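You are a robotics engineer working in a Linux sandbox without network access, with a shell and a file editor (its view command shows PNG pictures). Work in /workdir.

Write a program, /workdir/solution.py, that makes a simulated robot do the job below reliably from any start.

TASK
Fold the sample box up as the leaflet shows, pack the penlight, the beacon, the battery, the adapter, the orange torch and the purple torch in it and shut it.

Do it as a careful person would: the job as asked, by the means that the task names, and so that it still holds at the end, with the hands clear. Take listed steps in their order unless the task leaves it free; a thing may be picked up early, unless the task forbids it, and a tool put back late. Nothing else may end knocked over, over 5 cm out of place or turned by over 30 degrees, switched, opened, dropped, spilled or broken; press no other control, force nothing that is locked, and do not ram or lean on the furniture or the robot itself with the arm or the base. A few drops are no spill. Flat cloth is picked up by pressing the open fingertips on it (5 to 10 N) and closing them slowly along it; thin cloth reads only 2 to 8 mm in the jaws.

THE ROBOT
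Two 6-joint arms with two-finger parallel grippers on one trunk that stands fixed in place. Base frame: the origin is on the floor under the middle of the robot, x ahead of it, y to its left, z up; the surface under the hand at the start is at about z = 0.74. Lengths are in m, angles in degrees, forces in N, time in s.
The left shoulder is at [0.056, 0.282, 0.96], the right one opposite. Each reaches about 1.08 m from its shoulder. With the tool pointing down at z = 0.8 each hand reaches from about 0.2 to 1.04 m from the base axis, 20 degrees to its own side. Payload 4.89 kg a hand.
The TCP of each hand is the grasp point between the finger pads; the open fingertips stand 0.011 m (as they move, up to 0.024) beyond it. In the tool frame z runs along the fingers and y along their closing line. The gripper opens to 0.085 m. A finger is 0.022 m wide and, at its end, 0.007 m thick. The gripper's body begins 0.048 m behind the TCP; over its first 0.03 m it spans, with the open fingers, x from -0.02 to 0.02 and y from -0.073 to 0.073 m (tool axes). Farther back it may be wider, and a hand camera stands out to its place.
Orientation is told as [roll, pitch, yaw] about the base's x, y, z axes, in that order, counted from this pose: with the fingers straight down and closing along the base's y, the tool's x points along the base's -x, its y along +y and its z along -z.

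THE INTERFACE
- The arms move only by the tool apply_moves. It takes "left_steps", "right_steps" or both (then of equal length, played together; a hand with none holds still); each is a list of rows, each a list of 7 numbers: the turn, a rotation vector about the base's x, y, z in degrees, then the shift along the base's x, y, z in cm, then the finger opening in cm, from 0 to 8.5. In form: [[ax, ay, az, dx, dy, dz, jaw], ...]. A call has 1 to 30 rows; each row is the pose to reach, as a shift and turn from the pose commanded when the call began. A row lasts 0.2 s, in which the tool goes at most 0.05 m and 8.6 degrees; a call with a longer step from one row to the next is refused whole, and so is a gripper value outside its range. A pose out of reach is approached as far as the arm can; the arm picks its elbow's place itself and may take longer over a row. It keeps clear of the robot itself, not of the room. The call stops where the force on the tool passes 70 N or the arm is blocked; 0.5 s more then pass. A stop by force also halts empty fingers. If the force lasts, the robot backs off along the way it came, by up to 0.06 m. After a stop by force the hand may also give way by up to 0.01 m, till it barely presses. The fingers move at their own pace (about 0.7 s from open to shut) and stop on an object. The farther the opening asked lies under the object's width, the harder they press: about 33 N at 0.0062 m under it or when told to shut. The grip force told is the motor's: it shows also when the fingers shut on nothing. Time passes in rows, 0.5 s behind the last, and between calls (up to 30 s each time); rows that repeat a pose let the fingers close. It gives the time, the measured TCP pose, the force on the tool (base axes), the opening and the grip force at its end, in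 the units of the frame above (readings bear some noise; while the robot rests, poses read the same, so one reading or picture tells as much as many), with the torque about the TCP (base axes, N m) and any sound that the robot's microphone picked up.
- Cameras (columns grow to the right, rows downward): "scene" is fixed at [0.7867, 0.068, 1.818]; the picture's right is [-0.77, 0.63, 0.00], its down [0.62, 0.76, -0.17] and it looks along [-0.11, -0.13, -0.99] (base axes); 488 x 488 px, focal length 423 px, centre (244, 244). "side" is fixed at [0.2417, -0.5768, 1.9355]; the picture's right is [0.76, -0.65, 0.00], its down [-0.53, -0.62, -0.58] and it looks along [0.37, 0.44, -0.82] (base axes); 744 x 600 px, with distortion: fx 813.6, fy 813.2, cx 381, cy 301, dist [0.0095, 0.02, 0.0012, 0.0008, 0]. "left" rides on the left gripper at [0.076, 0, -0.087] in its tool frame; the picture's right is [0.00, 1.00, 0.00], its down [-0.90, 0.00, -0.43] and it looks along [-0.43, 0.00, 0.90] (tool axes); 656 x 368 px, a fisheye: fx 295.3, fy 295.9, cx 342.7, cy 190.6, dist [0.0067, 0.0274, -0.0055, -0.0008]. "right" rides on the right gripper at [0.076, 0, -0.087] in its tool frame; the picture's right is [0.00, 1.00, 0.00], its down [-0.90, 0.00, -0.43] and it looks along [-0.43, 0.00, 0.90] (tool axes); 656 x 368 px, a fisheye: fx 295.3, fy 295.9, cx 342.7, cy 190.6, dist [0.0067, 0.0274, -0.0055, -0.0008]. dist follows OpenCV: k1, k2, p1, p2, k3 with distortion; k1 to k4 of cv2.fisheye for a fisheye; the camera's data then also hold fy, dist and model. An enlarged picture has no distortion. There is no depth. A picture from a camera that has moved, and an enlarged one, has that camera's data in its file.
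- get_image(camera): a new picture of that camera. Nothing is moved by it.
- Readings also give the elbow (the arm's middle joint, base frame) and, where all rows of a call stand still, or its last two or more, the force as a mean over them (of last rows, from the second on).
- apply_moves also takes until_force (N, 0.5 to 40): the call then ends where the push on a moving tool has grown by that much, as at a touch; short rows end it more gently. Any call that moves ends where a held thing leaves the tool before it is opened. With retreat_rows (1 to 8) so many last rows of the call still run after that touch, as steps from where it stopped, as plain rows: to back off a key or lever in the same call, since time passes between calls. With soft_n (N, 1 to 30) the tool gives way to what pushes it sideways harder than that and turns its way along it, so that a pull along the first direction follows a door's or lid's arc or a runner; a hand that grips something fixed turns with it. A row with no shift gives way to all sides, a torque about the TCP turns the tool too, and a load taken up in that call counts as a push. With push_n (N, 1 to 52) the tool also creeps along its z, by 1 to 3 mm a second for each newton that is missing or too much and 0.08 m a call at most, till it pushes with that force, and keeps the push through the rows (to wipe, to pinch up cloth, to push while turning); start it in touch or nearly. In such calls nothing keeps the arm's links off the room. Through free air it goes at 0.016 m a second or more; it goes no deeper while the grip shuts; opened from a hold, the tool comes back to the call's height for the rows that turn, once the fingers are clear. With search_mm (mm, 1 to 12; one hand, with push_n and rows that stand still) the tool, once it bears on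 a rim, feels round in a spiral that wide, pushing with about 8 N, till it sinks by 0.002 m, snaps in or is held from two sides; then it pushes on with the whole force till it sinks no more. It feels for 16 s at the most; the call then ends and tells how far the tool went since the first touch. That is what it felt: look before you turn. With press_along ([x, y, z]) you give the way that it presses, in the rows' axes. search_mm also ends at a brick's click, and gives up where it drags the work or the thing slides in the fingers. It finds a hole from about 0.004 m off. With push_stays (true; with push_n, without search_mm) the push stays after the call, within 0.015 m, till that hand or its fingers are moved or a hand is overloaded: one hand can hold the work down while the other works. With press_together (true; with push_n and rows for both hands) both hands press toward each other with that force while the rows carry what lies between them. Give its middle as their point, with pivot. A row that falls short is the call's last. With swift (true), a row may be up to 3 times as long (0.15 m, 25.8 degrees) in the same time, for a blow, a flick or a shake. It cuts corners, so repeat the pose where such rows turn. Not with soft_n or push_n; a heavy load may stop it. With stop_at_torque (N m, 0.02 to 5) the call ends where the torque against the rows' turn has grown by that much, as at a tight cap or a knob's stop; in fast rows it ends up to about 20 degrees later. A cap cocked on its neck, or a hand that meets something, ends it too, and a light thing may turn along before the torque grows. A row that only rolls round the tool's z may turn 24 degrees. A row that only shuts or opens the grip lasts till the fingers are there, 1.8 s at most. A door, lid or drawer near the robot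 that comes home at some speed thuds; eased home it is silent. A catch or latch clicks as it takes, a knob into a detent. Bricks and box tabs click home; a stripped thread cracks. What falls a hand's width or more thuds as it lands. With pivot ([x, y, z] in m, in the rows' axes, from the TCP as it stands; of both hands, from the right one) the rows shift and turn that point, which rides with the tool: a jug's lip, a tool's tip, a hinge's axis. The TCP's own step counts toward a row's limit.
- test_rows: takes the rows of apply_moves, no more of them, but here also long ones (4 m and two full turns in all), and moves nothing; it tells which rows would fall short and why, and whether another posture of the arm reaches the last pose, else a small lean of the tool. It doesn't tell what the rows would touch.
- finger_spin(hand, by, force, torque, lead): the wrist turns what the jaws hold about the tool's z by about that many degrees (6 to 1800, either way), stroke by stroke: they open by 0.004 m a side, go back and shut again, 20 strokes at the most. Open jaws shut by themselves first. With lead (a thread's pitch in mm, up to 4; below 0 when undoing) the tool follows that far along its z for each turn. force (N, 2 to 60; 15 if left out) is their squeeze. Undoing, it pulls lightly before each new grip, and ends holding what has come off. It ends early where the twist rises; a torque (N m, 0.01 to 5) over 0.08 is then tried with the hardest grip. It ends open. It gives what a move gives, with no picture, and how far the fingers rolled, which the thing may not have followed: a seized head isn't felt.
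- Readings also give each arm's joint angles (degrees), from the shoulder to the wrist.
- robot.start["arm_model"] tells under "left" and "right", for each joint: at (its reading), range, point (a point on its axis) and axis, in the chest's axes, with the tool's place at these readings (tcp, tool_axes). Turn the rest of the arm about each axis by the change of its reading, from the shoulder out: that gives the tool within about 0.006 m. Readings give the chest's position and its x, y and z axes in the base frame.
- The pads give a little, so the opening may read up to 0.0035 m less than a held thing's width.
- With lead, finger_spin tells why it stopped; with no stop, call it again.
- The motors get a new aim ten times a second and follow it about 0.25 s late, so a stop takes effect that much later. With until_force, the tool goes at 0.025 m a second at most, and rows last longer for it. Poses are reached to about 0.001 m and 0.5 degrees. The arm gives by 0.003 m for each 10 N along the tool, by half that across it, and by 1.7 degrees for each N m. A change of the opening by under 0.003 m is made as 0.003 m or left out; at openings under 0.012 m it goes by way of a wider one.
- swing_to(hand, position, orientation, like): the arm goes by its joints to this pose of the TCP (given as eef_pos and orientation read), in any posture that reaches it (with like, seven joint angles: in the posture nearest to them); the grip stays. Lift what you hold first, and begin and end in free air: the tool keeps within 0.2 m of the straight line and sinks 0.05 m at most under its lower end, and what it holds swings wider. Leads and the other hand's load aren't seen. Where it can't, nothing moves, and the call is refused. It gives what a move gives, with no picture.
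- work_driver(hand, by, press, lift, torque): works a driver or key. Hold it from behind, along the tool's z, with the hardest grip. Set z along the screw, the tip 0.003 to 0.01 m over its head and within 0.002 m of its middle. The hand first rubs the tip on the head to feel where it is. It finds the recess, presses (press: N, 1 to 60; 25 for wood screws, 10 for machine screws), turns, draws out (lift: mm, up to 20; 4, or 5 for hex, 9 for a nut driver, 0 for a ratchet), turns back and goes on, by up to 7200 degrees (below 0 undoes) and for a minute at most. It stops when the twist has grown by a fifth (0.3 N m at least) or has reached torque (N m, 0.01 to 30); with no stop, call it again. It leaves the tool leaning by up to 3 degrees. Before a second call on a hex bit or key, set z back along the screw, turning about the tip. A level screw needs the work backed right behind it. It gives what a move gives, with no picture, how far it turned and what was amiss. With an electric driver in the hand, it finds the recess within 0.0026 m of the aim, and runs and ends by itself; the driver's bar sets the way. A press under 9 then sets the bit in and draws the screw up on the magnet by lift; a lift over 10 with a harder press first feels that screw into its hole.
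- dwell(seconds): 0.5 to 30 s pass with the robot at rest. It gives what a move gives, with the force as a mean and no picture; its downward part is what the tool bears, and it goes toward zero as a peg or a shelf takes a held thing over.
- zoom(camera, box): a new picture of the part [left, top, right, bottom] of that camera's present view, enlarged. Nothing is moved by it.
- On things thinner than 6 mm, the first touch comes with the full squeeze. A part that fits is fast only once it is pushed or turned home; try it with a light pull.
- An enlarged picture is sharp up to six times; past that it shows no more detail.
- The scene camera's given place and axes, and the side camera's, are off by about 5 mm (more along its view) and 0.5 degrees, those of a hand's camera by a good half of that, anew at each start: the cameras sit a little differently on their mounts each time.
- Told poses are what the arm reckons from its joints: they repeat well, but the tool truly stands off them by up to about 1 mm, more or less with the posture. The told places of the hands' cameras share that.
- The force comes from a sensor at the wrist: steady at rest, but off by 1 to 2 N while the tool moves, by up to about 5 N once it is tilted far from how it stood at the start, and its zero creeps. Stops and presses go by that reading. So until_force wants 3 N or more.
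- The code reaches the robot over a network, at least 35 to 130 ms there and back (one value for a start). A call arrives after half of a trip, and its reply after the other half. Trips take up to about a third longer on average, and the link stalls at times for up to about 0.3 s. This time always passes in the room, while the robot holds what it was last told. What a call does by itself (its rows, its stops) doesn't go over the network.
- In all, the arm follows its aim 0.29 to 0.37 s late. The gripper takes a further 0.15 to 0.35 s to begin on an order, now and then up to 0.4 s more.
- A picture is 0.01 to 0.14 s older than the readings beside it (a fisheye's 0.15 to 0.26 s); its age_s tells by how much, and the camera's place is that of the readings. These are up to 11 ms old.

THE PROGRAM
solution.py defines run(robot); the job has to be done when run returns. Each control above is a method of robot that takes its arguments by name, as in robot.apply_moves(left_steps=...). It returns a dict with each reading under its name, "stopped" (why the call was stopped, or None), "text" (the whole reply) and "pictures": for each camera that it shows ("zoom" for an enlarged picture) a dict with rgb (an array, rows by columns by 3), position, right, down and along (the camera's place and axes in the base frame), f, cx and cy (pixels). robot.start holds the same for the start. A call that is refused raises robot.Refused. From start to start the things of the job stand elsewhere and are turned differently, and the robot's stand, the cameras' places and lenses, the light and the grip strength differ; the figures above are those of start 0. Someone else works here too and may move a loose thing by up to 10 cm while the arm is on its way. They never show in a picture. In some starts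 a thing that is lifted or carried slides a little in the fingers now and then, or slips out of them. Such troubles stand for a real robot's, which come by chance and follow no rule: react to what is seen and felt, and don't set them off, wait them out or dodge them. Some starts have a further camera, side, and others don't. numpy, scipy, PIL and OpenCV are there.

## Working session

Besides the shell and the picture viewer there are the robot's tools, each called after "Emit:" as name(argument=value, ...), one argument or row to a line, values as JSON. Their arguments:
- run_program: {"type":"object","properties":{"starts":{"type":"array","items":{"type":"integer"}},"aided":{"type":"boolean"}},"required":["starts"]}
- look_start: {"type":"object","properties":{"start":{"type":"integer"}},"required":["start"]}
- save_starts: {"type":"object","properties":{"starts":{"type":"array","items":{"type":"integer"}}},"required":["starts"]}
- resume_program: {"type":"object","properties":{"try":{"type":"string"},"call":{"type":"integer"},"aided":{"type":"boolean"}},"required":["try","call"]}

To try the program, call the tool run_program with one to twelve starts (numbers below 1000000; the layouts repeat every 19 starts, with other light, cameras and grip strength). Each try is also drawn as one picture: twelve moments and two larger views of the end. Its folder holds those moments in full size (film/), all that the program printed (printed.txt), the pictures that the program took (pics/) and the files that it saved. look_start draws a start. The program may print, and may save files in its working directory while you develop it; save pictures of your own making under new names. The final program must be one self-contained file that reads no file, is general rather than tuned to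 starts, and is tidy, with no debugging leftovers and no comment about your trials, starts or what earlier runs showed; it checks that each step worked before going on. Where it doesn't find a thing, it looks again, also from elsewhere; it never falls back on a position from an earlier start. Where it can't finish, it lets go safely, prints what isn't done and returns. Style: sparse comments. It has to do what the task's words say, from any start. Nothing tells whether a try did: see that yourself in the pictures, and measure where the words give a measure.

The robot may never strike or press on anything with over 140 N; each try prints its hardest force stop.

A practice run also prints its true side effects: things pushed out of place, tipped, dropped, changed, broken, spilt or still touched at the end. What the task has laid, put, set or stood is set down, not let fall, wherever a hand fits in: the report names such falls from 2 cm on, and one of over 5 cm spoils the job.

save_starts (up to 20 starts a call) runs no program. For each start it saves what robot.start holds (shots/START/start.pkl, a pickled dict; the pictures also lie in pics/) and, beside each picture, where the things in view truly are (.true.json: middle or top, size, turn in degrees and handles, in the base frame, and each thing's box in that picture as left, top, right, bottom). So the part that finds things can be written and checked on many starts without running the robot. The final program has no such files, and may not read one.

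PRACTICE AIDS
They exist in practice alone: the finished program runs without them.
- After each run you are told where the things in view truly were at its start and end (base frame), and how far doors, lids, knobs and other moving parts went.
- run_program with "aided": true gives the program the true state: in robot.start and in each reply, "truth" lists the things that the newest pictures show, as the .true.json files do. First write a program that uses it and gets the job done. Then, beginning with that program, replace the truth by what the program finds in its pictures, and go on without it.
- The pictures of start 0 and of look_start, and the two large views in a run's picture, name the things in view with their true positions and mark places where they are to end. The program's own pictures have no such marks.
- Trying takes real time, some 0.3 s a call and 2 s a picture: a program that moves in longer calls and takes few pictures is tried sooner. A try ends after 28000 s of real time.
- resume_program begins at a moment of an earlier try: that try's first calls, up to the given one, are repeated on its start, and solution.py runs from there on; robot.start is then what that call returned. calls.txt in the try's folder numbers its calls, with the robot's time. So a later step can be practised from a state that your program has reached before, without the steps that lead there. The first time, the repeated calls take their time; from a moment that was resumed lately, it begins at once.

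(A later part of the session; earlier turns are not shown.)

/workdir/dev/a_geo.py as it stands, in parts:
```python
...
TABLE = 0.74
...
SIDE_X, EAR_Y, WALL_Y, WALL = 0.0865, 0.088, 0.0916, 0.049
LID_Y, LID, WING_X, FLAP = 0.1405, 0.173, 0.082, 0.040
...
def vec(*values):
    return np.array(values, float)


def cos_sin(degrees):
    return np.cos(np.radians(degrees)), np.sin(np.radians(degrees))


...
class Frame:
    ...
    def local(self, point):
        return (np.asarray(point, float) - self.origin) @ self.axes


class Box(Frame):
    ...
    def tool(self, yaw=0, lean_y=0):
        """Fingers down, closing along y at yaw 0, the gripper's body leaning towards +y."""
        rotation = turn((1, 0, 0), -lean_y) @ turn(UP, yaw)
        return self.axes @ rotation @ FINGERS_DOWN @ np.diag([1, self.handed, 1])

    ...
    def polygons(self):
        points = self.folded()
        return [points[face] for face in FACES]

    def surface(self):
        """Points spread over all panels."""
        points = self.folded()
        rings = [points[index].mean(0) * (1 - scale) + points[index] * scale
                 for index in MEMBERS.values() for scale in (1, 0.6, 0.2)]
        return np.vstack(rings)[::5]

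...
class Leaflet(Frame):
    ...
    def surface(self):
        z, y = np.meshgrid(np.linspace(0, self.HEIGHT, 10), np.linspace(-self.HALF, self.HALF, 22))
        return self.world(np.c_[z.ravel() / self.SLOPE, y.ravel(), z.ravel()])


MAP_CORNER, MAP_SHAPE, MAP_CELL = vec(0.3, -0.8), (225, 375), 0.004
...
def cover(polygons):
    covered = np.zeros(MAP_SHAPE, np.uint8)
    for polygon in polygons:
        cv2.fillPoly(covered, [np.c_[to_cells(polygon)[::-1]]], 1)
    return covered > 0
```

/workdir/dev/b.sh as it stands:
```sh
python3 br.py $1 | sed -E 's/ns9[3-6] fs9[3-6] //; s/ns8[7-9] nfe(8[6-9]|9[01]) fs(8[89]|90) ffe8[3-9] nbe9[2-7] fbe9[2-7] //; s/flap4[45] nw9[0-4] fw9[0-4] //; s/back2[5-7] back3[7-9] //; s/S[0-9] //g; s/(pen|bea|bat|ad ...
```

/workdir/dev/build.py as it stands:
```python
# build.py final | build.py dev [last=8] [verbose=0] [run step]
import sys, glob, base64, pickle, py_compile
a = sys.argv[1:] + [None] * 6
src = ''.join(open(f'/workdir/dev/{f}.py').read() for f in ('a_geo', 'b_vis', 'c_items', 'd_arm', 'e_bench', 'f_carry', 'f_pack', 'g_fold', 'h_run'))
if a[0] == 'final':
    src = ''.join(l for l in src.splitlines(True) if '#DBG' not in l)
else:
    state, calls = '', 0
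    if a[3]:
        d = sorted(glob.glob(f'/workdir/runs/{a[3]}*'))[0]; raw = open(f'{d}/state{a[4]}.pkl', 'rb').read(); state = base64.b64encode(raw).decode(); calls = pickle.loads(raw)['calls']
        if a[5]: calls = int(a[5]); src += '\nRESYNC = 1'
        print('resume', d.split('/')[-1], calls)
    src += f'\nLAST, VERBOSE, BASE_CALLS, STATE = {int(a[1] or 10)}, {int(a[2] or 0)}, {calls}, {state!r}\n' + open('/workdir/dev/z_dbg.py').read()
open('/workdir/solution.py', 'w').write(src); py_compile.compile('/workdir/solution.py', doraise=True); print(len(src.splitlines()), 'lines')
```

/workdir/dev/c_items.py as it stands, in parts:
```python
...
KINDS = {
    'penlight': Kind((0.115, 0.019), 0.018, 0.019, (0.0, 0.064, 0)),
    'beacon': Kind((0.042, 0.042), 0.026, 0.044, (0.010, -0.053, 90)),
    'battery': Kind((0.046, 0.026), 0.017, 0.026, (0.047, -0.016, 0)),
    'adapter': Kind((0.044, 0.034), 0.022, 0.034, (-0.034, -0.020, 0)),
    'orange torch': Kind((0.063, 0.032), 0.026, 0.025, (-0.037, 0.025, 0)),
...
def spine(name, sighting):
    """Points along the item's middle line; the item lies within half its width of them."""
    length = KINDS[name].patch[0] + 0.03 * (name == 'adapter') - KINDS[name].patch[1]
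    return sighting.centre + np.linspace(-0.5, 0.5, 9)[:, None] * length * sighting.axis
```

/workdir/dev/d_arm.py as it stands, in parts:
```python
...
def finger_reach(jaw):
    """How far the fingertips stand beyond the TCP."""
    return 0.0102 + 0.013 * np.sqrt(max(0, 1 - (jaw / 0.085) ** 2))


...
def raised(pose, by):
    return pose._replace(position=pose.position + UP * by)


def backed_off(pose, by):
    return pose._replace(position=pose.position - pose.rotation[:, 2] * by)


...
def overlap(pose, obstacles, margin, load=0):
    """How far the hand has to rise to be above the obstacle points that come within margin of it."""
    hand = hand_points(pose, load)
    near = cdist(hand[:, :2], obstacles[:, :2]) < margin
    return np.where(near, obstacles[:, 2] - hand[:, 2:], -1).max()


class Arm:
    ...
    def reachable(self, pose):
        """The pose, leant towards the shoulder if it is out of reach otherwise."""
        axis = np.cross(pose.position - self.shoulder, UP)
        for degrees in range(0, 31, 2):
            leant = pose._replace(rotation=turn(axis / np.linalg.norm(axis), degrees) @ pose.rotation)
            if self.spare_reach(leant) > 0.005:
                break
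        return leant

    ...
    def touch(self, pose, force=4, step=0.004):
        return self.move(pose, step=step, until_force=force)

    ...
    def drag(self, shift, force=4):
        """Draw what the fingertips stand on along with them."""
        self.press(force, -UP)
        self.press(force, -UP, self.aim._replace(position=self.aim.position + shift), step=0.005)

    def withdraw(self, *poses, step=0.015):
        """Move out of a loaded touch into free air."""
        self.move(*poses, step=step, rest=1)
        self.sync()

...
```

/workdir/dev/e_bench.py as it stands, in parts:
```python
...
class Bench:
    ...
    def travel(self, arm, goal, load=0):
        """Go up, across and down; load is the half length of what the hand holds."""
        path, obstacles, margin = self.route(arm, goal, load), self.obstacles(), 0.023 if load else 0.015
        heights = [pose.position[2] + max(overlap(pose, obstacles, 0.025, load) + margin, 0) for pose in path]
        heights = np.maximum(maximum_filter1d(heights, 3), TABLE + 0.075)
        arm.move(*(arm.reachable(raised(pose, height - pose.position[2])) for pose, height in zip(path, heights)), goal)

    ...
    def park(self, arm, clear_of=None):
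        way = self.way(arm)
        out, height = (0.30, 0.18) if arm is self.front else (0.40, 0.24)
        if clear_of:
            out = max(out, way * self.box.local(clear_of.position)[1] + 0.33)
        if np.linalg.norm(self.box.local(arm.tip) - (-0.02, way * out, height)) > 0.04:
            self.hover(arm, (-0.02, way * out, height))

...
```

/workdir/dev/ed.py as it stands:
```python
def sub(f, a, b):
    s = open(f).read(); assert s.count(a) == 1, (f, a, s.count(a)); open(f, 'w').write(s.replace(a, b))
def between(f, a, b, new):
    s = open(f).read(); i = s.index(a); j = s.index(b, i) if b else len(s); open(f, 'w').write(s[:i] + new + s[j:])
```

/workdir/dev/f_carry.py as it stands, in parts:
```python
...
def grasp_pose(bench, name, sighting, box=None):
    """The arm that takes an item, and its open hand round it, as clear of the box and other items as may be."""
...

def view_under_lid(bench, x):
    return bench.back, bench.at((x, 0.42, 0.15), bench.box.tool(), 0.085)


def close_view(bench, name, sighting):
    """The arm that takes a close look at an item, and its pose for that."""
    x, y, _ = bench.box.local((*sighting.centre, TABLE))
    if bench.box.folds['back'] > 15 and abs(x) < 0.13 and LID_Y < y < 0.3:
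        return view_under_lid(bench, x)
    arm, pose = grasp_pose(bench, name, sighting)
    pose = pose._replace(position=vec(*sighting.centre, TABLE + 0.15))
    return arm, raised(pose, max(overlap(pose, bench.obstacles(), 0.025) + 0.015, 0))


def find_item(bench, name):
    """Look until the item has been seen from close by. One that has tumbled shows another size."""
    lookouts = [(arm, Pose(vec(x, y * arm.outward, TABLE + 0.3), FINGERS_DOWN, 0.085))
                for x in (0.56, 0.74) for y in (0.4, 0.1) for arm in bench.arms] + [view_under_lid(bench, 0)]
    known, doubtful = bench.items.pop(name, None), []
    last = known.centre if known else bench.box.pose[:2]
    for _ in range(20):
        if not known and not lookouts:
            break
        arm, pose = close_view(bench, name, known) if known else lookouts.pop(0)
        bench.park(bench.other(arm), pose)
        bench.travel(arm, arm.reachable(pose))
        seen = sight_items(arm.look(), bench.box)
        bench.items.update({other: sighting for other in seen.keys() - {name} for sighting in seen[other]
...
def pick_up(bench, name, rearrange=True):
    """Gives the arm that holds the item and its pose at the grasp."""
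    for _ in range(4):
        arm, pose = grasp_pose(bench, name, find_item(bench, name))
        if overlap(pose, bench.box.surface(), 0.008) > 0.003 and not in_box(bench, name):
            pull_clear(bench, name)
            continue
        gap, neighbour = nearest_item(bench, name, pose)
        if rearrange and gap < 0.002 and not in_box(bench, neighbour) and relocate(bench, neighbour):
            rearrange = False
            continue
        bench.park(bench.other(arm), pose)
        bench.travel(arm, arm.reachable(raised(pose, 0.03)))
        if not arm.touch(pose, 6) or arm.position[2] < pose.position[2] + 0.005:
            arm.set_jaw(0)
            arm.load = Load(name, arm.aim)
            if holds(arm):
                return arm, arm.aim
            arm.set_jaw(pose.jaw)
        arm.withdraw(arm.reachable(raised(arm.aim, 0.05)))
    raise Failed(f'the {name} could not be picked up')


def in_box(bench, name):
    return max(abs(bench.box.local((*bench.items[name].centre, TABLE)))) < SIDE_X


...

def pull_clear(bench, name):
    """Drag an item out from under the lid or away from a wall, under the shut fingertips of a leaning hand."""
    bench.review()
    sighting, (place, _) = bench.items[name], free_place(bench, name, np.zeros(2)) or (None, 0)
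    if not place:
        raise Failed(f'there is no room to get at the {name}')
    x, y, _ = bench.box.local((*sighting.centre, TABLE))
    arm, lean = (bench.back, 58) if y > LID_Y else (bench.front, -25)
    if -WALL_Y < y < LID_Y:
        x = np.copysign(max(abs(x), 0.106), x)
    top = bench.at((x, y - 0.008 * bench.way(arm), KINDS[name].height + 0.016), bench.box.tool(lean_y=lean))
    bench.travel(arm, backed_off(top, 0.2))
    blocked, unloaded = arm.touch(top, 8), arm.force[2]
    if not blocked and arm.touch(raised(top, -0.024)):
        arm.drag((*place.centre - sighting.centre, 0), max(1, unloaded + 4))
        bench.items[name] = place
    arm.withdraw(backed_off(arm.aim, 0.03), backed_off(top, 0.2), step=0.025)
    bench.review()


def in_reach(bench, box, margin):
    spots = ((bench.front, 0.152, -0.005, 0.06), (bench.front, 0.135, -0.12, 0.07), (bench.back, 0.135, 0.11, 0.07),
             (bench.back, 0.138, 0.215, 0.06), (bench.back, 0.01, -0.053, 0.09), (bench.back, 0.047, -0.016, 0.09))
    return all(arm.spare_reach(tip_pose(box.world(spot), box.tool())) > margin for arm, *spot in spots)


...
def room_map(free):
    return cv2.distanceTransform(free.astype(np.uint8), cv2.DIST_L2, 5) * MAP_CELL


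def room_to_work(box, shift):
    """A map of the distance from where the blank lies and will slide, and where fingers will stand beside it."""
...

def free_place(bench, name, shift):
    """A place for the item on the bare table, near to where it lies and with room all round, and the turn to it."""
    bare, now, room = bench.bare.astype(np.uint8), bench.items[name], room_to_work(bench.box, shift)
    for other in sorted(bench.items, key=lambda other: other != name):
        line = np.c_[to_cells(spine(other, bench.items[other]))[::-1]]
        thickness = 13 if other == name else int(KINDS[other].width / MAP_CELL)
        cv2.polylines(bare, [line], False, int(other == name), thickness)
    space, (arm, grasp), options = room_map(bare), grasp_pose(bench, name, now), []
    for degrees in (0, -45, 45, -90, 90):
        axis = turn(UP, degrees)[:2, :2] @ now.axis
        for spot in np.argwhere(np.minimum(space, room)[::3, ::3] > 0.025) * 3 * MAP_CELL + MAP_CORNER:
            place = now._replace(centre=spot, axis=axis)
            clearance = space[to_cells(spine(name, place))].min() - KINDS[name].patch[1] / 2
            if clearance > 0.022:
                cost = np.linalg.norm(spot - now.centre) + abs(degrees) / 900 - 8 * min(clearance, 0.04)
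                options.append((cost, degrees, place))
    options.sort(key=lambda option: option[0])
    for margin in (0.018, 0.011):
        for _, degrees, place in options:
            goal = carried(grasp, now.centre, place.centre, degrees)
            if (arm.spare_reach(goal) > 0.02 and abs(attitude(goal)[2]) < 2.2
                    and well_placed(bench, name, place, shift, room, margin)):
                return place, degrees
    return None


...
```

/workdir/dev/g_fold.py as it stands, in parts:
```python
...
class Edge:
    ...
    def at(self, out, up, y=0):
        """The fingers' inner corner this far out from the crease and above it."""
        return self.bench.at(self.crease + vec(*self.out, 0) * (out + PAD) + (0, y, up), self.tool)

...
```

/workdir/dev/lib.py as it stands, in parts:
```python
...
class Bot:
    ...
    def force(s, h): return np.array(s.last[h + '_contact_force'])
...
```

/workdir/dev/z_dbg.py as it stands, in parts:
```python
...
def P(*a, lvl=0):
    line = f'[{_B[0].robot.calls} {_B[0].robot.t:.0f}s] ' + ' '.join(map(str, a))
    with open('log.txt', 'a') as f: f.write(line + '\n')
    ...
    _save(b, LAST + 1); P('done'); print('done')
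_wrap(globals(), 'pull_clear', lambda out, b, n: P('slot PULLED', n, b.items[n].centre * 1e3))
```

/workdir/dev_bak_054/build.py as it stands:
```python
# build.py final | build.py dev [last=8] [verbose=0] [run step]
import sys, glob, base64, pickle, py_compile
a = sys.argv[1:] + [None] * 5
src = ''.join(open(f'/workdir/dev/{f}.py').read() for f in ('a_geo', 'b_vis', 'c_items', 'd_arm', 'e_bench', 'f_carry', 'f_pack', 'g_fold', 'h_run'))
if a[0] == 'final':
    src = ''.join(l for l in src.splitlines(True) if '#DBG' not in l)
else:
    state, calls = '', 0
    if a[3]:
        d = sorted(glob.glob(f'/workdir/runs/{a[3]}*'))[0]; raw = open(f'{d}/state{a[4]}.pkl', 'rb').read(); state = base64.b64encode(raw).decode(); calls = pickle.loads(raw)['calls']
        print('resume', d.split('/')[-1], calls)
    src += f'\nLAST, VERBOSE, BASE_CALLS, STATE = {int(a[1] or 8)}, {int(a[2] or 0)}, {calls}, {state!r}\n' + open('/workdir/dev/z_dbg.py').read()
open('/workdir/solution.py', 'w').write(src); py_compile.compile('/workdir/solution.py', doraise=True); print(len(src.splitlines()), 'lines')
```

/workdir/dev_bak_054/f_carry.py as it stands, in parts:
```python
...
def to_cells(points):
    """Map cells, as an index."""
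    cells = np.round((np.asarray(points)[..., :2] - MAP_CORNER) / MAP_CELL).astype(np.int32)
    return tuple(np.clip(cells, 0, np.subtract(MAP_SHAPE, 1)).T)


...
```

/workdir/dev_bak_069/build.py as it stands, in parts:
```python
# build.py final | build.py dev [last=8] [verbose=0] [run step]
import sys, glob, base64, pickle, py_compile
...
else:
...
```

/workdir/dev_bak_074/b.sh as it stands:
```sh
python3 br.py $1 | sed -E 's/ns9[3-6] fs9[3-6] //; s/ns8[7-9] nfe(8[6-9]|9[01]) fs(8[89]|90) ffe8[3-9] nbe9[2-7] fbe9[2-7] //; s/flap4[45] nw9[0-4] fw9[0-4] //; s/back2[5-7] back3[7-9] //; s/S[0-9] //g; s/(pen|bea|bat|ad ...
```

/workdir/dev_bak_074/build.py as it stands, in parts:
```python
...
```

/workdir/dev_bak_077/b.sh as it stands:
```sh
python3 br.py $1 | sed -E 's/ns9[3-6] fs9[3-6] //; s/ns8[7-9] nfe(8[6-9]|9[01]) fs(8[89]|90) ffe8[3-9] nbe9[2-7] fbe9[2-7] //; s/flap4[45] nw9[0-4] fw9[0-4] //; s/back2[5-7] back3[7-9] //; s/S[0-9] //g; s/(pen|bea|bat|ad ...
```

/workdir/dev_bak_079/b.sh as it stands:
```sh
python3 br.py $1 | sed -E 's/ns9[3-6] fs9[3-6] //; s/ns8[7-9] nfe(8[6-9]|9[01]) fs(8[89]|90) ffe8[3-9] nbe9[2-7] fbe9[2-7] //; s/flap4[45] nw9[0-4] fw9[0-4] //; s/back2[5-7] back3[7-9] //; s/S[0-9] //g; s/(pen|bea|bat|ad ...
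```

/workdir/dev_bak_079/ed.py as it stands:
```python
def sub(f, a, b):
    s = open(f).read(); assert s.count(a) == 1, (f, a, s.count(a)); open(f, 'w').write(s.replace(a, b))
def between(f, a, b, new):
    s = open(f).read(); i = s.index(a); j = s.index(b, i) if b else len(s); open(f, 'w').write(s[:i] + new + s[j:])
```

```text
truly, at the start (base frame, m): sample box middle [0.585, -0.109, 0.741], turned -9.0 degrees; penlight middle [0.843, 0.335, 0.749], turned -44.0 degrees; sample box inside top [0.586, -0.107, 0.743], turned -9.0 degrees; beacon middle [0.501, 0.23, 0.753], turned -64.0 degrees; battery middle [0.491, 0.307, 0.748], turned -140.0 degrees; adapter middle [0.886, -0.319, 0.751], turned -26.0 degrees; torch middle [0.555, -0.437, 0.751], turned 4.0 degrees; torch middle [0.751, -0.27, 0.751], turned -13.0 degrees; sample box inner wall middle [0.558, -0.278, 0.741], turned to 0.0 degrees (shut 90.0, open 0.0); sample box wall top middle [0.562, -0.251, 0.741], turned to -0.0 degrees (shut 90.0, open 0.0); sample box front wall middle [0.567, -0.223, 0.741], turned to -0.0 degrees (shut 90.0, open 0.0); sample box right front ear middle [0.676, -0.242, 0.741], turned to -0.0 degrees (shut 90.0, open 0.0); sample box lid flap middle [0.638, 0.221, 0.741], turned to 0.0 degrees (shut 90.0, open 0.0); sample box left front ear middle [0.457, -0.207, 0.741], turned to -0.0 degrees (shut 90.0, open 0.0); sample box lid middle [0.621, 0.116, 0.741], turned to 0.0 degrees (shut 90.0, open 0.0); sample box left lid wing middle [0.522, 0.135, 0.741], turned to 0.0 degrees (shut 90.0, open 0.0)
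truly, at the end (base frame, m): sample box middle [0.58, -0.108, 0.741], turned -9.0 degrees; penlight middle [0.59, -0.04, 0.752], turned -9.0 degrees; sample box inside top [0.581, -0.106, 0.743], turned -9.0 degrees; beacon middle [0.582, -0.16, 0.756], turned -133.0 degrees; battery middle [0.617, -0.131, 0.751], turned 169.0 degrees; adapter middle [0.55, -0.125, 0.754], turned -11.0 degrees; torch middle [0.546, -0.078, 0.754], turned -6.0 degrees; torch middle [0.618, -0.088, 0.754], turned -6.0 degrees; sample box wall top middle [0.566, -0.195, 0.791], turned to 88.7 degrees (shut 90.0, open 0.0); sample box front wall middle [0.566, -0.199, 0.766], turned to 89.4 degrees (shut 90.0, open 0.0); sample box left front ear middle [0.51, -0.186, 0.766], turned to 89.6 degrees (shut 90.0, open 0.0); sample box inner wall middle [0.567, -0.192, 0.767], turned to 90.4 degrees (shut 90.0, open 0.0); sample box lid flap middle [0.568, -0.187, 0.768], turned to 86.4 degrees (shut 90.0, open 0.0); sample box right front ear middle [0.623, -0.204, 0.766], turned to 89.6 degrees (shut 90.0, open 0.0); sample box lid middle [0.582, -0.101, 0.789], turned to 93.3 degrees (shut 90.0, open 0.0); sample box left side middle [0.495, -0.094, 0.766], turned to 89.9 degrees (shut 90.0, open 0.0)
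truly, parts that move: sample box inner wall turns from 90 (shut) to 0 (open) degrees: 0 at the start, 0 to 106.3 on the way, 90.4 at the end; sample box wall top turns from 90 (shut) to 0 (open) degrees: -0 at the start, -0 to 97.5 on the way, 88.7 at the end; sample box front wall turns from 90 (shut) to 0 (open) degrees: -0 at the start, -0.1 to 90.5 on the way, 89.4 at the end; sample box right front ear turns from 90 (shut) to 0 (open) degrees: -0 at the start, -73.5 to 148.7 on the way, 89.6 at the end; sample box lid flap turns from 90 (shut) to 0 (open) degrees: 0 at the start, 0 to 107.3 on the way, 86.4 at the end; sample box left front ear turns from 90 (shut) to 0 (open) degrees: -0 at the start, -77.2 to 144.1 on the way, 89.6 at the end; sample box lid turns from 90 (shut) to 0 (open) degrees: 0 at the start, -1.3 to 93.3 on the way, 93.3 at the end; sample box left lid wing turns from 90 (shut) to 0 (open) degrees: 0 at the start, 0 to 158 on the way, 94.3 at the end
done

start 86: the program ran to its end; ended at 1041 s after 536 calls; force stops 0; side effects: none; picture: runs/082_start86/film.png
truly, at the start (base frame, m): sample box middle [0.75, -0.064, 0.741], turned -11.0 degrees; penlight middle [0.787, 0.436, 0.749], turned 111.0 degrees; sample box inside top [0.75, -0.063, 0.743], turned -11.0 degrees; beacon middle [0.677, 0.442, 0.753], turned -161.0 degrees; battery middle [0.908, 0.336, 0.748], turned 71.0 degrees; adapter middle [0.953, 0.0, 0.751], turned -143.0 degrees; torch middle [0.6, -0.267, 0.751], turned -11.0 degrees; torch middle [0.71, -0.289, 0.751], turned -16.0 degrees; sample box left lid wing middle [0.693, 0.181, 0.741], turned to 0.0 degrees (shut 90.0, open 0.0); sample box left front ear middle [0.619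, -0.159, 0.741], turned to -0.0 degrees (shut 90.0, open 0.0); sample box lid flap middle [0.812, 0.264, 0.741], turned to 0.0 degrees (shut 90.0, open 0.0); sample box lid middle [0.792, 0.159, 0.741], turned to 0.0 degrees (shut 90.0, open 0.0); sample box left back ear middle [0.662, 0.07, 0.741], turned to 0.0 degrees (shut 90.0, open 0.0); sample box inner wall middle [0.718, -0.233, 0.741], turned to 0.0 degrees (shut 90.0, open 0.0); sample box wall top middle [0.723, -0.206, 0.741], turned to -0.0 degrees (shut 90.0, open 0.0); sample box front wall middle [0.728, -0.179, 0.741], turned to -0.0 degrees (shut 90.0, open 0.0)
truly, at the end (base frame, m): sample box middle [0.724, -0.046, 0.741], turned -11.0 degrees; penlight middle [0.734, 0.019, 0.752], turned 170.0 degrees; sample box inside top [0.724, -0.044, 0.743], turned -11.0 degrees; beacon middle [0.727, -0.097, 0.756], turned 98.0 degrees; battery middle [0.762, -0.071, 0.751], turned 167.0 degrees; adapter middle [0.674, -0.057, 0.754], turned 168.0 degrees; torch middle [0.69, -0.014, 0.754], turned -8.0 degrees; torch middle [0.762, -0.029, 0.754], turned -8.0 degrees; sample box wall top middle [0.707, -0.132, 0.791], turned to 88.2 degrees (shut 90.0, open 0.0); sample box front wall middle [0.706, -0.136, 0.766], turned to 89.4 degrees (shut 90.0, open 0.0); sample box left front ear middle [0.651, -0.121, 0.766], turned to 89.6 degrees (shut 90.0, open 0.0); sample box inner wall middle [0.708, -0.129, 0.767], turned to 90.9 degrees (shut 90.0, open 0.0); sample box lid flap middle [0.709, -0.124, 0.767], turned to 86.2 degrees (shut 90.0, open 0.0); sample box right front ear middle [0.763, -0.143, 0.766], turned to 89.6 degrees (shut 90.0, open 0.0); sample box lid middle [0.726, -0.039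, 0.789], turned to 93.5 degrees (shut 90.0, open 0.0); red gear middle [0.635, -0.625, 0.752], turned -90.0 degrees
truly, parts that move: sample box left lid wing turns from 90 (shut) to 0 (open) degrees: 0 at the start, 0 to 157.1 on the way, 93.7 at the end; sample box left front ear turns from 90 (shut) to 0 (open) degrees: -0 at the start, -76 to 143.9 on the way, 89.6 at the end; sample box lid flap turns from 90 (shut) to 0 (open) degrees: 0 at the start, 0 to 104.6 on the way, 86.2 at the end; sample box lid turns from 90 (shut) to 0 (open) degrees: 0 at the start, -1.2 to 93.5 on the way, 93.5 at the end; sample box left back ear turns from 90 (shut) to 0 (open) degrees: 0 at the start, -76 to 156.7 on the way, 92.6 at the end; sample box inner wall turns from 90 (shut) to 0 (open) degrees: 0 at the start, 0 to 106.3 on the way, 90.9 at the end; sample box wall top turns from 90 (shut) to 0 (open) degrees: -0 at the start, -0.4 to 97.5 on the way, 88.2 at the end; sample box front wall turns from 90 (shut) to 0 (open) degrees: -0 at the start, -0.1 to 90.5 on the way, 89.4 at the end
done

start 88: the program ran to its end; ended at 201 s after 132 calls; force stops 0; side effects: none; picture: runs/082_start88/film.png
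truly, at the start (base frame, m): sample box middle [0.833, 0.017, 0.741], turned 174.0 degrees; penlight middle [0.594, 0.262, 0.749], turned -65.0 degrees; sample box inside top [0.833, 0.015, 0.743], turned 174.0 degrees; beacon middle [0.857, 0.293, 0.753], turned -135.0 degrees; battery middle [0.67, 0.259, 0.748], turned 176.0 degrees; adapter middle [1.003, -0.288, 0.751], turned 92.0 degrees; torch middle [0.606, -0.407, 0.751], turned -13.0 degrees; torch middle [0.864, -0.373, 0.751], turned -27.0 degrees; sample box right front ear middle [0.734, 0.145, 0.741], turned to -0.0 degrees (shut 90.0, open 0.0); sample box right side middle [0.723, 0.028, 0.741], turned to 0.0 degrees (shut 90.0, open 0.0); sample box right lid wing middle [0.71, -0.202, 0.741], turned to 0.0 degrees (shut 90.0, open 0.0); sample box right back ear middle [0.711, -0.087, 0.741], turned to 0.0 degrees (shut 90.0, open 0.0); sample box lid middle [0.811, -0.209, 0.741], turned to 0.0 degrees (shut 90.0, open 0.0); sample box front wall middle [0.845, 0.133, 0.741], turned to -0.0 degrees (shut 90.0, open 0.0); sample box lid flap middle [0.8, -0.315, 0.741], turned to 0.0 degrees (shut 90.0, open 0.0); sample box wall top middle [0.847, 0.16, 0.741], turned to -0.0 degrees (shut 90.0, open 0.0)
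truly, at the end (base frame, m): sample box middle [0.833, 0.017, 0.741], turned 174.0 degrees; penlight middle [0.602, 0.271, 0.749], turned -109.0 degrees; sample box inside top [0.833, 0.015, 0.743], turned 174.0 degrees; beacon middle [0.857, 0.293, 0.753], turned -135.0 degrees; battery middle [0.69, 0.305, 0.748], turned 175.0 degrees; adapter middle [1.101, -0.274, 0.751], turned 89.0 degrees; torch middle [0.606, -0.407, 0.751], turned -13.0 degrees; torch middle [0.864, -0.373, 0.751], turned -27.0 degrees; sample box left lid wing middle [0.911, -0.222, 0.741], turned to 0.0 degrees (shut 90.0, open 0.0); gear carton middle [1.13, -0.51, 0.805], turned -87.0 degrees; sample box left back ear middle [0.932, -0.109, 0.741], turned to 0.0 degrees (shut 90.0, open 0.0); leaflet middle [1.091, -0.009, 0.873], turned -92.0 degrees; sample box lid middle [0.811, -0.209, 0.741], turned to 0.0 degrees (shut 90.0, open 0.0); sample box lid flap middle [0.8, -0.315, 0.741], turned to 0.0 degrees (shut 90.0, open 0.0); sample box inner wall middle [0.85, 0.188, 0.741], turned to 0.0 degrees (shut 90.0, open 0.0); sample box wall top middle [0.847, 0.16, 0.741], turned to -0.0 degrees (shut 90.0, open 0.0)
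truly, parts that move: sample box right front ear turns from 90 (shut) to 0 (open) degrees: -0 at the start, -0 to -0 on the way, -0 at the end; sample box right side turns from 90 (shut) to 0 (open) degrees: 0 at the start, 0 to 0 on the way, 0 at the end; sample box right lid wing turns from 90 (shut) to 0 (open) degrees: 0 at the start, 0 to 0 on the way, 0 at the end; sample box right back ear turns from 90 (shut) to 0 (open) degrees: 0 at the start, 0 to 0 on the way, 0 at the end; sample box lid turns from 90 (shut) to 0 (open) degrees: 0 at the start, 0 to 0 on the way, 0 at the end; sample box front wall turns from 90 (shut) to 0 (open) degrees: -0 at the start, -0 to -0 on the way, -0 at the end; sample box lid flap turns from 90 (shut) to 0 (open) degrees: 0 at the start, 0 to 0 on the way, 0 at the end; sample box wall top turns from 90 (shut) to 0 (open) degrees: -0 at the start, -0 to -0 on the way, -0 at the end
Trouble: the adapter could not be picked up
Trouble: the right arm stopped: it fell short
Trouble: the right arm stopped: it fell short
FAILED making room
```

```bash
cd /workdir/dev; sh b.sh 082 | cut -c1-700
```

```text
# 082_start70 |0@0 |1@18 |2@18/28s |3@63 |4@111 cc |5@154 flap30 |6@182 |7@210 base30 ERR[0.8 -13.2] ERR[-0.1 -12.3] |8@257 |9@271/628s survey |a@409/838s lid-2 back89 lid93 flap87 done
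# 082_start71 |0@0 |1@18 |2@18/27s |3@63 |4@111 cc |5@154 flap31 |6@182 |7@210 base30 ERR[1. -13.] ERR[-0.1 -13.1] |8@257 |9@271/614s survey ERR[2.7 0.1] ERR[3.4 -0.3] |a@409/820s lid-1 back88 lid93 flap87 done
# 082_start72 |0@0 |1@18 FOUND22 mv:ada SLIP39[-20.3 399.9 263.6] slid[-20 0 ] |2@45/76s |3@90 |4@139 cc |5@182 flap31 |6@210 |7@239 base31 ERR[-0.7 -12.9] ERR[-0.7 -13. ] |8@286 |9@300/678s survey FOUND378 SLIP382[-19.7 400.2 263.2] FOUND392 |a@452/910s lid-1 back87 lid93 flap87 done
# 082_start73 |0@0 |1@18 mv:ora |2@34/54s |3@79 |4@128 cc |5@171 flap30 |6@199 |7@228 base31 ERR[0. -13.6] flap45 nw94 fw95 ERR[-0.9 -13.5] |8@276 |9@290/640s survey ERR[2.8 -1.1] ERR[2.8 -1.4] ERR[2.9 -1.3] FOUND368 |a@428/842s lid-1 back87 lid94 flap86 done
# 082_start74 |0@0 |1@18 mv:bea SLIP39[-20.1 400. 263.1] slid[-20 10 ] |2@45/73s |3@90 |4@139 cc |5@182 flap30 |6@210 back28 back39 |7@239 base30 ERR[-0.9 -12.7] ERR[-0.6 -12.8] |8@286 |9@300/668s survey |a@438/878s lid-1 back88 lid93 flap87 done
# 082_start75 |0@0 |1@18 SLIP24[-20.2 399.7 262.8] slid[-10 10 ] |2@30/54s |3@75 ns88 nfe85 fs88 ffe88 nbe93 fbe95 |4@124 cc |5@167 flap30 |6@195 |7@224 base31 ERR[-0. -11.3] ERR[-1.7 -12.4] |8@272 |9@286/669s ERR[2.7 -0. ] survey FOUND364 ERR[2.7 -0.3] ERR[2.8 -0.1] ERR[2.7 -0.2] |a@424/888s lid0 back88 lid93 flap86 done
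# 082_start76 |0@0 |1@18 mv:pen mv:bea mv:ora mv:pur SLIP84[-20.3 400.9 263. ] slid[-60 -40 ] |2@91/145s |3@136 |4@185 cc |5@228 flap30 |6@256 |7@285 base29 ERR[-0.5 -12.5] ERR[-0.5 -12.7] |8@332 |9@346/729s survey FOUND424 |a@484/932s lid-1 back87 lid91 flap87 done
# 082_start80 |0@0 missing ['battery'] |1@18 mv:bat |2@56/91s |3@101 |4@150 cc |5@193 flap30 |6@221 |7@250 base31 ERR[-0. -13.3] ERR[-0.6 -14.3] |8@298 |9@312/682s survey FOUND390 |a@450/882s lid-1 back88 lid93 flap87 done
# 082_start81 |0@0 missing ['adapter'] |1@18 mv:pen mv:bea SLIP89[-20.4 399.8 263. ] SLIP91[-20.1 399.7 262.9] slid[-60 130 ] SLIP102[-53.7 418.3 262.5] SLIP104[-53.7 418.2 262.7] slid[-20 30 ] |2@110/203s |3@156 |4@205 cc |5@248 flap31 |6@276 |7@304 base30 ERR[-1. -11.9] flap43 nw94 fw92 ERR[-0.5 -11.9] |8@351 |9@365/807s survey |a@503/1017s lid-1 back89 lid93 flap87 done
# 082_start84 |0@0 missing ['battery'] |1@18 |2@25/39s |3@70 |4@118 cc |5@161 flap30 |6@189 |7@218 base29 ERR[0.5 -11.5] flap43 nw94 fw93 ERR[-0. -11.5] |8@265 |9@279/620s survey |a@417/824s lid-1 back88 lid93 flap86 done
# 082_start86 |0@0 |1@18 mv:pur SLIP39[-19.9 400.1 263.1] slid[-30 20 ] |2@45/72s |3@90 ns88 nfe85 fs88 ffe88 nbe93 fbe96 |4@139 cc |5@182 flap30 |6@210 |7@238 base30 ERR[1.1 -12.4] ERR[0. -12.5] |8@285 |9@299/652s survey SLIP358[129.8 113.3 103.5] thud slot PULLED battery [925. 243.6] FOUND448 |a@508/986s lid-2 back89 lid94 flap86 done
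# 082_start88 |0@0 |1@18 mv:pen mv:bat 
  !!78 the adapter could not be picked up ['make_room:1048', '<genexpr>:1048', 'g:1623', 'relocate:927', 'g:1623', 'pick_up:884']
  
```

```bash
cd /workdir/dev; cp -r ../dev ../dev_bak_082; python3 lg.py 082_start88 | cut -c1-190 | tail -32; grep -c . ../runs/082_start88/calls.txt; ls ../runs/082_start88/pics | tr '\n' ' ' | sed 's/[0-9a-z_]*\.json //g'
```

```text
##### 082_start88
[0 0s] == 0
[18 29s] locate [834.2 17. 174.3] err [1.2 -0.2] m2916 c19
[18 29s] mounts [array([1. , -0.7, 2.1, 0. , -0. , 0.1]), array([-1. , -0.2, -4.8, -0.1, -0.1, -0.1])] missing []
[18 29s] == 1
[22 38s] found penlight [594.9 258.7] err [0.9 -3.3] size [121.3 18.8] slant 0.36 doubt 0.2
[25 43s] picked penlight left w17.5
[29 52s] set it True dz 0.2 w26.5
[29 52s] relocated penlight [600. 268.]
[34 58s] locate [834.3 16.5 174.3] err [1.3 0.4] m906 c6
[37 62s] found battery [675.4 259.8] err [5.4 0.8] size [46. 27.9] slant 0.34 doubt 0.0
[40 68s] picked battery left w26.0
[44 76s] set it True dz 0.5 w35.2
[44 76s] relocated battery [696. 304.]
[49 80s] locate [834.3 16.5 174.3] err [1.4 0.4] m921 c6
[52 86s] found adapter [1002.1 -292.6] err [-0.9 -4.6] size [43.4 32.8] slant 0.37 doubt 1.2
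[63 101s] found adapter [1075.8 -274.1] err [0.8 -2.1] size [40.4 32.8] slant 0.46 doubt 3.6
[69 109s] found adapter [1080.1 -275. ] err [1.1 -3. ] size [41.9 34.3] slant 0.47 doubt 2.1
[75 117s] found adapter [1084.2 -275.8] err [1.2 -3.8] size [41.9 32.8] slant 0.43 doubt 2.1
[78 122s] FAILED the adapter could not be picked up ['make_room:1048', '<genexpr>:1048', 'g:1623', 'relocate:927', 'g:1623', 'pick_up:884']
[88 135s] locate [834.4 16.4 174.3] err [1.5 0.4] m911 c6
[91 142s] found adapter [1086.7 -276.3] err [0.7 -4.3] size [41.9 34.3] slant 0.42 doubt 2.1
[97 150s] found adapter [1093.5 -276. ] err [0.5 -3. ] size [43.4 35.8] slant 0.45 doubt 0.6
[99 153s] right hand out of reach, approached as far as the arm can: row 6 (row 6: joint 3 at its end (1 is at the shoulder); short by 0.004 m and 1.0 degrees)
[103 157s] found adapter [1094. -276.6] err [1. -3.6] size [41.9 32.8] slant 0.44 doubt 2.1
[105 161s] right hand out of reach, approached as far as the arm can: row 6 (row 6: joint 3 at its end (1 is at the shoulder); short by 0.004 m and 1.0 degrees)
[111 169s] found adapter [1103.5 -277.2] err [1.5 -3.2] size [41.9 34.3] slant 0.46 doubt 2.1
[113 172s] right hand out of reach, approached as far as the arm can: row 4 (row 4: joint 3 at its end (1 is at the shoulder); short by 0.004 m and 1.0 degrees)
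[123 185s] locate [834.4 16.6 174.3] err [1.5 0.2] m919 c9
[126 192s] found adapter [1102.4 -277.3] err [1.4 -3.3] size [40.3 32.8] slant 0.41 doubt 3.7
[128 195s] right hand out of reach, approached as far as the arm can: row 4 (row 4: joint 3 at its end (1 is at the shoulder); short by 0.004 m and 1.0 degrees)
132
000_left.png 000_right.png 000_scene.png 000_side.png 004_left.png 008_right.png 011_left.png 015_left.png 019_right.png 022_right.png 027_left.png 040_left.png 043_right.png 046_left.png 059_left.png 062_right.png 066_right.png 076_right.png 080_right.png 087_right.png 094_right.png 107_left.png 110_right.png 113_right.png 120_right.png 127_right.png 136_right.png 148_left.png 150_right.png 153_right.png 
```

View /workdir/runs/082_start88/film.png

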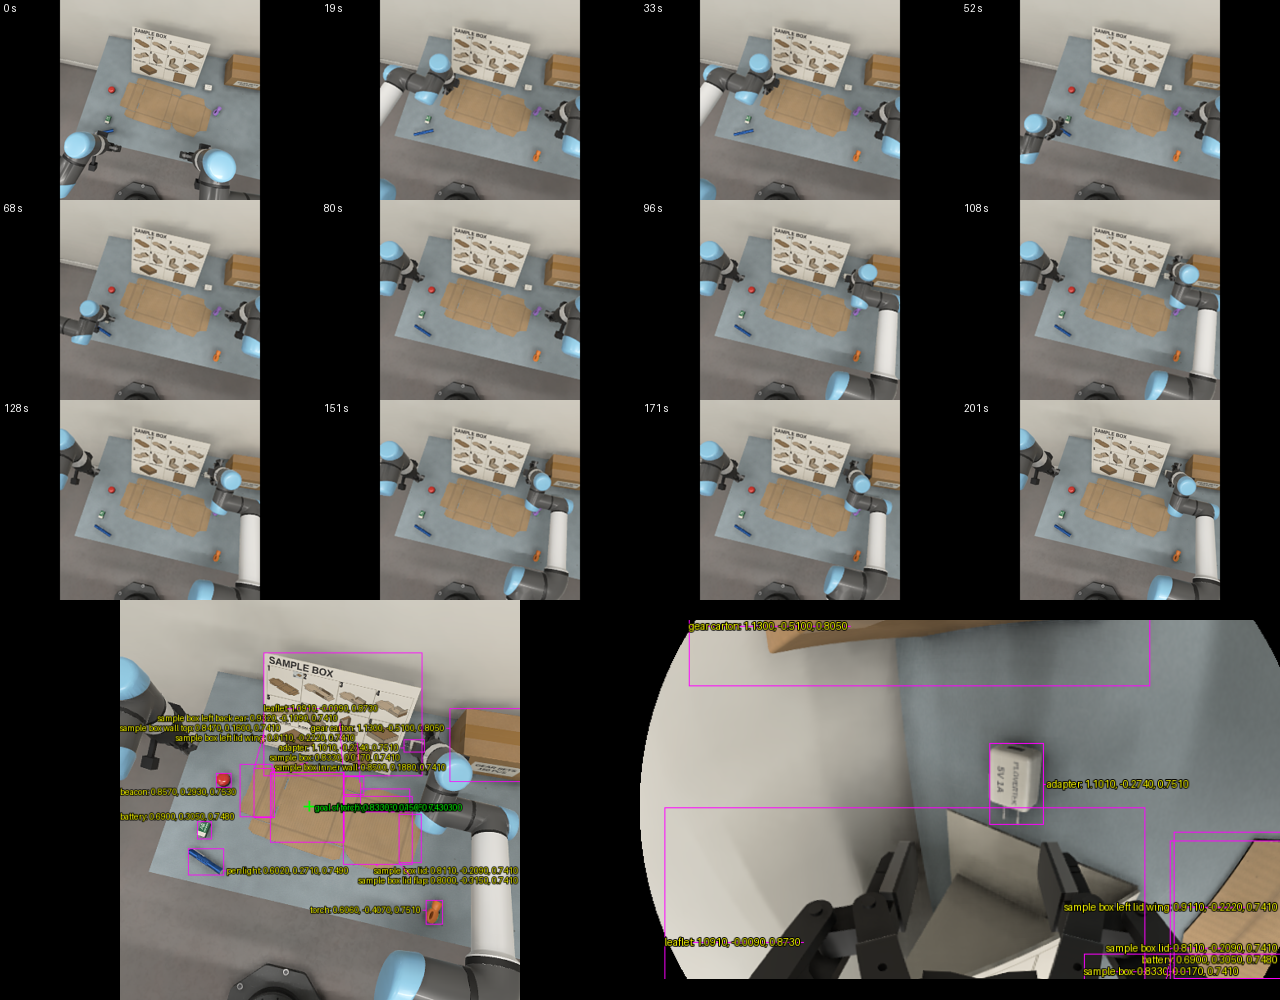

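```bash
cd /workdir/dev; cat > /tmp/p.py <<'E'
from ed import *
sub('d_arm.py', 'for degrees in range(0, 31, 2):', 'for degrees in range(0, 47, 2):')
between('f_carry.py', 'def view_under_lid', 'def close_view', '''def grasp_flaw(bench, name, sighting, margin):
    """By how much the hand would meet the box or, leaning at arm's length, pass over the item with one finger."""
    kind, (_, pose) = KINDS[name], grasp_pose(bench, name, sighting)
    upper = pose.position[2] + pose.rotation[2, 2] * finger_reach(kind.width) + abs(pose.rotation[2, 1]) * kind.width / 2
    return max(overlap(pose, bench.box.surface(), margin) - 0.003, upper - (TABLE + kind.height - 0.004))


def under_lid(bench, sighting):
    x, y, _ = bench.box.local((*sighting.centre, TABLE))
    return bench.box.folds['back'] > 15 and abs(x) < 0.13 and LID_Y < y < 0.3


def view_under_lid(bench, centre):
    return bench.back, bench.at((bench.box.local((*centre, TABLE))[0], 0.42, 0.15), bench.box.tool(), 0.085)


''')
sub('f_carry.py', '''    x, y, _ = bench.box.local((*sighting.centre, TABLE))
    if bench.box.folds['back'] > 15 and abs(x) < 0.13 and LID_Y < y < 0.3:
        return view_under_lid(bench, x)
''', '''    if under_lid(bench, sighting):
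        return view_under_lid(bench, sighting.centre)
''')
sub('f_carry.py', '''for arm in bench.arms] + [view_under_lid(bench, 0)]
''', '''for arm in bench.arms]
    lookouts.append(view_under_lid(bench, bench.box.pose[:2]))
''')
sub('f_carry.py', '''    for _ in range(4):
        arm, pose = grasp_pose(bench, name, find_item(bench, name))
        if overlap(pose, bench.box.surface(), 0.008) > 0.003 and not in_box(bench, name):
            pull_clear(bench, name)
            continue
''', '''    for _ in range(5):
        sighting = find_item(bench, name)
        if grasp_flaw(bench, name, sighting, 0.008) > 0 and not in_box(bench, name) and pull_clear(bench, name):
            continue
        arm, pose = grasp_pose(bench, name, sighting)
''')
between('f_carry.py', 'def pull_clear', 'def in_reach', '''def plan_pull(bench, name):
    """The shortest shift along a free way that lets an item be gripped well; zero if none helps."""
    now, space = bench.items[name], free_space(bench, name)

    def clearance(shift):
        return min(space[to_cells(spine(name, now) + shift * share)].min() for share in (0.25, 0.5, 0.75, 1))

    def cost(shift):
        flaw = grasp_flaw(bench, name, now._replace(centre=now.centre + shift), 0.03)
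        return max(flaw, -0.005) + 0.01 * np.linalg.norm(shift)

    needed = min(clearance(0), KINDS[name].patch[1] / 2 + 0.006)
    shifts = [far * vec(*cos_sin(bearing)) for far in (0, 0.04, 0.07, 0.1, 0.13) for bearing in range(0, 360, 20)]
    return min((shift for shift in shifts if clearance(shift) >= needed), key=cost)


def pull_clear(bench, name):
    """Drag an item to where it can be gripped, under the shut fingertips of a leaning hand."""
    now, shift = bench.items[name], plan_pull(bench, name)
    if not shift.any():
        return False
    x, y, _ = bench.box.local((*now.centre, TABLE))
    arm, lean = grasp_pose(bench, name, now)[0], 0
    if under_lid(bench, now):
        arm, lean, y = bench.back, 58, y - 0.008
    elif max(abs(x), abs(y)) < 0.14:
        arm, lean, y = bench.front, -25, y + 0.008
        x = np.copysign(max(abs(x), 0.106), x) if y > -WALL_Y else x
    top = arm.reachable(bench.at((x, y, KINDS[name].height + 0.016), bench.box.tool(lean_y=lean)))
    bench.park(bench.other(arm), top)
    bench.travel(arm, backed_off(top, 0.2 if lean else 0.03))
    start = arm.aim
    blocked, unloaded = arm.touch(top, 8), arm.force[2]
    if not blocked and arm.touch(raised(top, -0.024)):
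        arm.drag((*shift, 0), max(1, unloaded + 4))
        bench.items[name] = now._replace(centre=now.centre + shift)
    arm.withdraw(backed_off(arm.aim, 0.03), start, step=0.025)
    return True


''')
sub('f_carry.py', '''def free_place(bench, name, shift):
    """A place for the item on the bare table, near to where it lies and with room all round, and the turn to it."""
    bare, now, room = bench.bare.astype(np.uint8), bench.items[name], room_to_work(bench.box, shift)
    for other in sorted(bench.items, key=lambda other: other != name):
        line = np.c_[to_cells(spine(other, bench.items[other]))[::-1]]
        thickness = 13 if other == name else int(KINDS[other].width / MAP_CELL)
        cv2.polylines(bare, [line], False, int(other == name), thickness)
    space, (arm, grasp), options = room_map(bare), grasp_pose(bench, name, now), []
''', '''def free_space(bench, name):
    """A map of the distance from all that this item could meet on the table."""
    panels = bench.box.polygons()
    free = (bench.bare | cover(panels)).astype(np.uint8)
    for other in sorted(bench.items, key=lambda other: other != name):
        line = np.c_[to_cells(spine(other, bench.items[other]))[::-1]]
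        thickness = 13 if other == name else int(KINDS[other].width / MAP_CELL)
        cv2.polylines(free, [line], False, int(other == name), thickness)
    return room_map(free & ~cover(panel for panel in panels if panel[:, 2].min() < TABLE + 0.02))


def free_place(bench, name, shift):
    """A place for the item on the bare table, near to where it lies and with room all round, and the turn to it."""
    now, space, room = bench.items[name], free_space(bench, name), room_to_work(bench.box, shift)
    (arm, grasp), options = grasp_pose(bench, name, now), []
''')
sub('z_dbg.py', "lambda out, b, n: P('slot PULLED', n,", "lambda out, b, n: P('slot PULLED', out, n,")
E
PYTHONPATH=. python3 /tmp/p.py; awk 'length>120' [a-h]_*.py; python3 lg.py 082_start86 | grep -B8 -A8 PULLED | cut -c1-170; python3 build.py dev 1 1 082_start88 1 62
```

```text
    upper = pose.position[2] + pose.rotation[2, 2] * finger_reach(kind.width) + abs(pose.rotation[2, 1]) * kind.width / 2
[363 756s] locate [725.7 -46.4 -11.2] err [1.7 -0.1] m174 c1
[366 759s] locate [725.3 -46.2 -11.5] err [1.3 0. ] m131 c3
[366 759s] survey pebe
[404 828s] found battery [891.7 102.4] err [2.7 -5.6] size [45.6 28. ] slant 0.36 doubt 0.4
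[409 832s] locate [725.1 -45.9 -11.3] err [1.1 0.3] m563 c0
[410 836s] left hand out of reach, approached as far as the arm can: row 11 (row 11: joint 3 at its end (1 is at the shoulder); short by 0.004 m and 2.0 degrees)
[416 860s] left hand out of reach, approached as far as the arm can: row 7 (row 7: joint 3 at its end (1 is at the shoulder); short by 0.011 m and 1.0 degrees)
[421 865s] locate [725.1 -45.8 -11.4] err [1. 0.4] m594 c0 nw=100/94
[421 865s] slot PULLED battery [925. 243.6]
[424 870s] found battery [923.4 244.8] err [2.4 -5.2] size [46.5 28. ] slant 0.33 doubt 0.0
[427 875s] picked battery left w26.4
[433 882s] locate [725. -46. -11.3] err [1. 0.2] m261 c0
[437 890s] set it True dz 0.9 w35.2
[441 894s] locate [725.8 -46.6 -11.2] err [1.8 -0.3] m175 c2
[444 897s] locate [725.2 -46.3 -11.6] err [1.2 -0.1] m137 c4
[444 897s] survey pebeba bat[41 -16 11]
[448 906s] found adapter [909.6 -6.2] err [9.6 7.8] size [43.7 33.4] slant 0.42 doubt 0.6
resume 082_start88 62
1743 lines
```

```bash
cd /workdir/dev; cat > /tmp/p.py <<'E'
from ed import *
between('f_carry.py', 'def grasp_flaw', 'def close_view', '''def grasp_flaws(bench, name, sighting, margin):
    """By how much the hand would meet the box, and by how much one finger of a leaning hand would miss the item."""
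    kind, (_, pose) = KINDS[name], grasp_pose(bench, name, sighting)
    upper = pose.position[2] + abs(pose.rotation[2]) @ (0, kind.width / 2, -finger_reach(kind.width))
    return overlap(pose, bench.box.surface(), margin) - 0.003, upper - (TABLE + kind.height - 0.004)


def view_under_lid(bench, x):
    return bench.back, bench.at((x, 0.42, 0.15), bench.box.tool(), 0.085)


''')
sub('f_carry.py', '''    if under_lid(bench, sighting):
        return view_under_lid(bench, sighting.centre)
''', '''    x, y, _ = bench.box.local((*sighting.centre, TABLE))
    if bench.box.folds['back'] > 15 and abs(x) < 0.13 and LID_Y < y < 0.3:
        return view_under_lid(bench, x)
''')
sub('f_carry.py', '''for arm in bench.arms]
    lookouts.append(view_under_lid(bench, bench.box.pose[:2]))
''', '''for arm in bench.arms] + [view_under_lid(bench, 0)]
''')
sub('f_carry.py', '''        if grasp_flaw(bench, name, sighting, 0.008) > 0 and not in_box(bench, name) and pull_clear(bench, name):
''', '''        flaws = grasp_flaws(bench, name, sighting, 0.008)
        if max(flaws) > 0 and not in_box(bench, name) and pull_clear(bench, name, at_box=flaws[0] > 0):
''')
sub('f_carry.py', '''        flaw = grasp_flaw(bench, name, now._replace(centre=now.centre + shift), 0.03)
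        return max(flaw, -0.005) + 0.01 * np.linalg.norm(shift)
''', '''        flaws = grasp_flaws(bench, name, now._replace(centre=now.centre + shift), 0.03)
        return max(*flaws, -0.004) + 0.01 * np.linalg.norm(shift)
''')
sub('f_carry.py', 'def pull_clear(bench, name):', 'def pull_clear(bench, name, at_box):')
sub('f_carry.py', '''    if under_lid(bench, now):
        arm, lean, y = bench.back, 58, y - 0.008
    elif max(abs(x), abs(y)) < 0.14:
''', '''    if at_box and y > LID_Y:
        arm, lean, y = bench.back, 58, y - 0.008
    elif at_box:
''')
sub('f_carry.py', '0.2 if lean else 0.03', '0.2 if at_box else 0.03')
sub('z_dbg.py', "lambda out, b, n: P('slot PULLED', out, n,", "lambda out, b, n, **k: P('slot PULLED', out, n,")
E
PYTHONPATH=. python3 /tmp/p.py; awk 'length>120' [a-h]_*.py; sed -n 50,66p ../runs/082_start88/calls.txt | cut -c1-80; python3 build.py dev 1 1 082_start88 1 59
```

```text
50 85.0 s apply_moves
51 86.1 s dwell
52 86.1 s get_image
53 87.8 s apply_moves
54 90.1 s apply_moves
55 92.1 s apply_moves
56 94.2 s apply_moves
57 95.8 s apply_moves
58 97.3 s apply_moves
59 98.3 s dwell
60 98.4 s get_image
61 100.1 s apply_moves
62 101.1 s dwell
63 101.2 s get_image
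64 102.7 s apply_moves
65 104.7 s apply_moves
66 106.3 s apply_moves
resume 082_start88 59
1739 lines
```

```bash
cd /workdir/dev; python3 build.py dev 1 1 082_start88 1 63
```

```text
resume 082_start88 63
1739 lines
```

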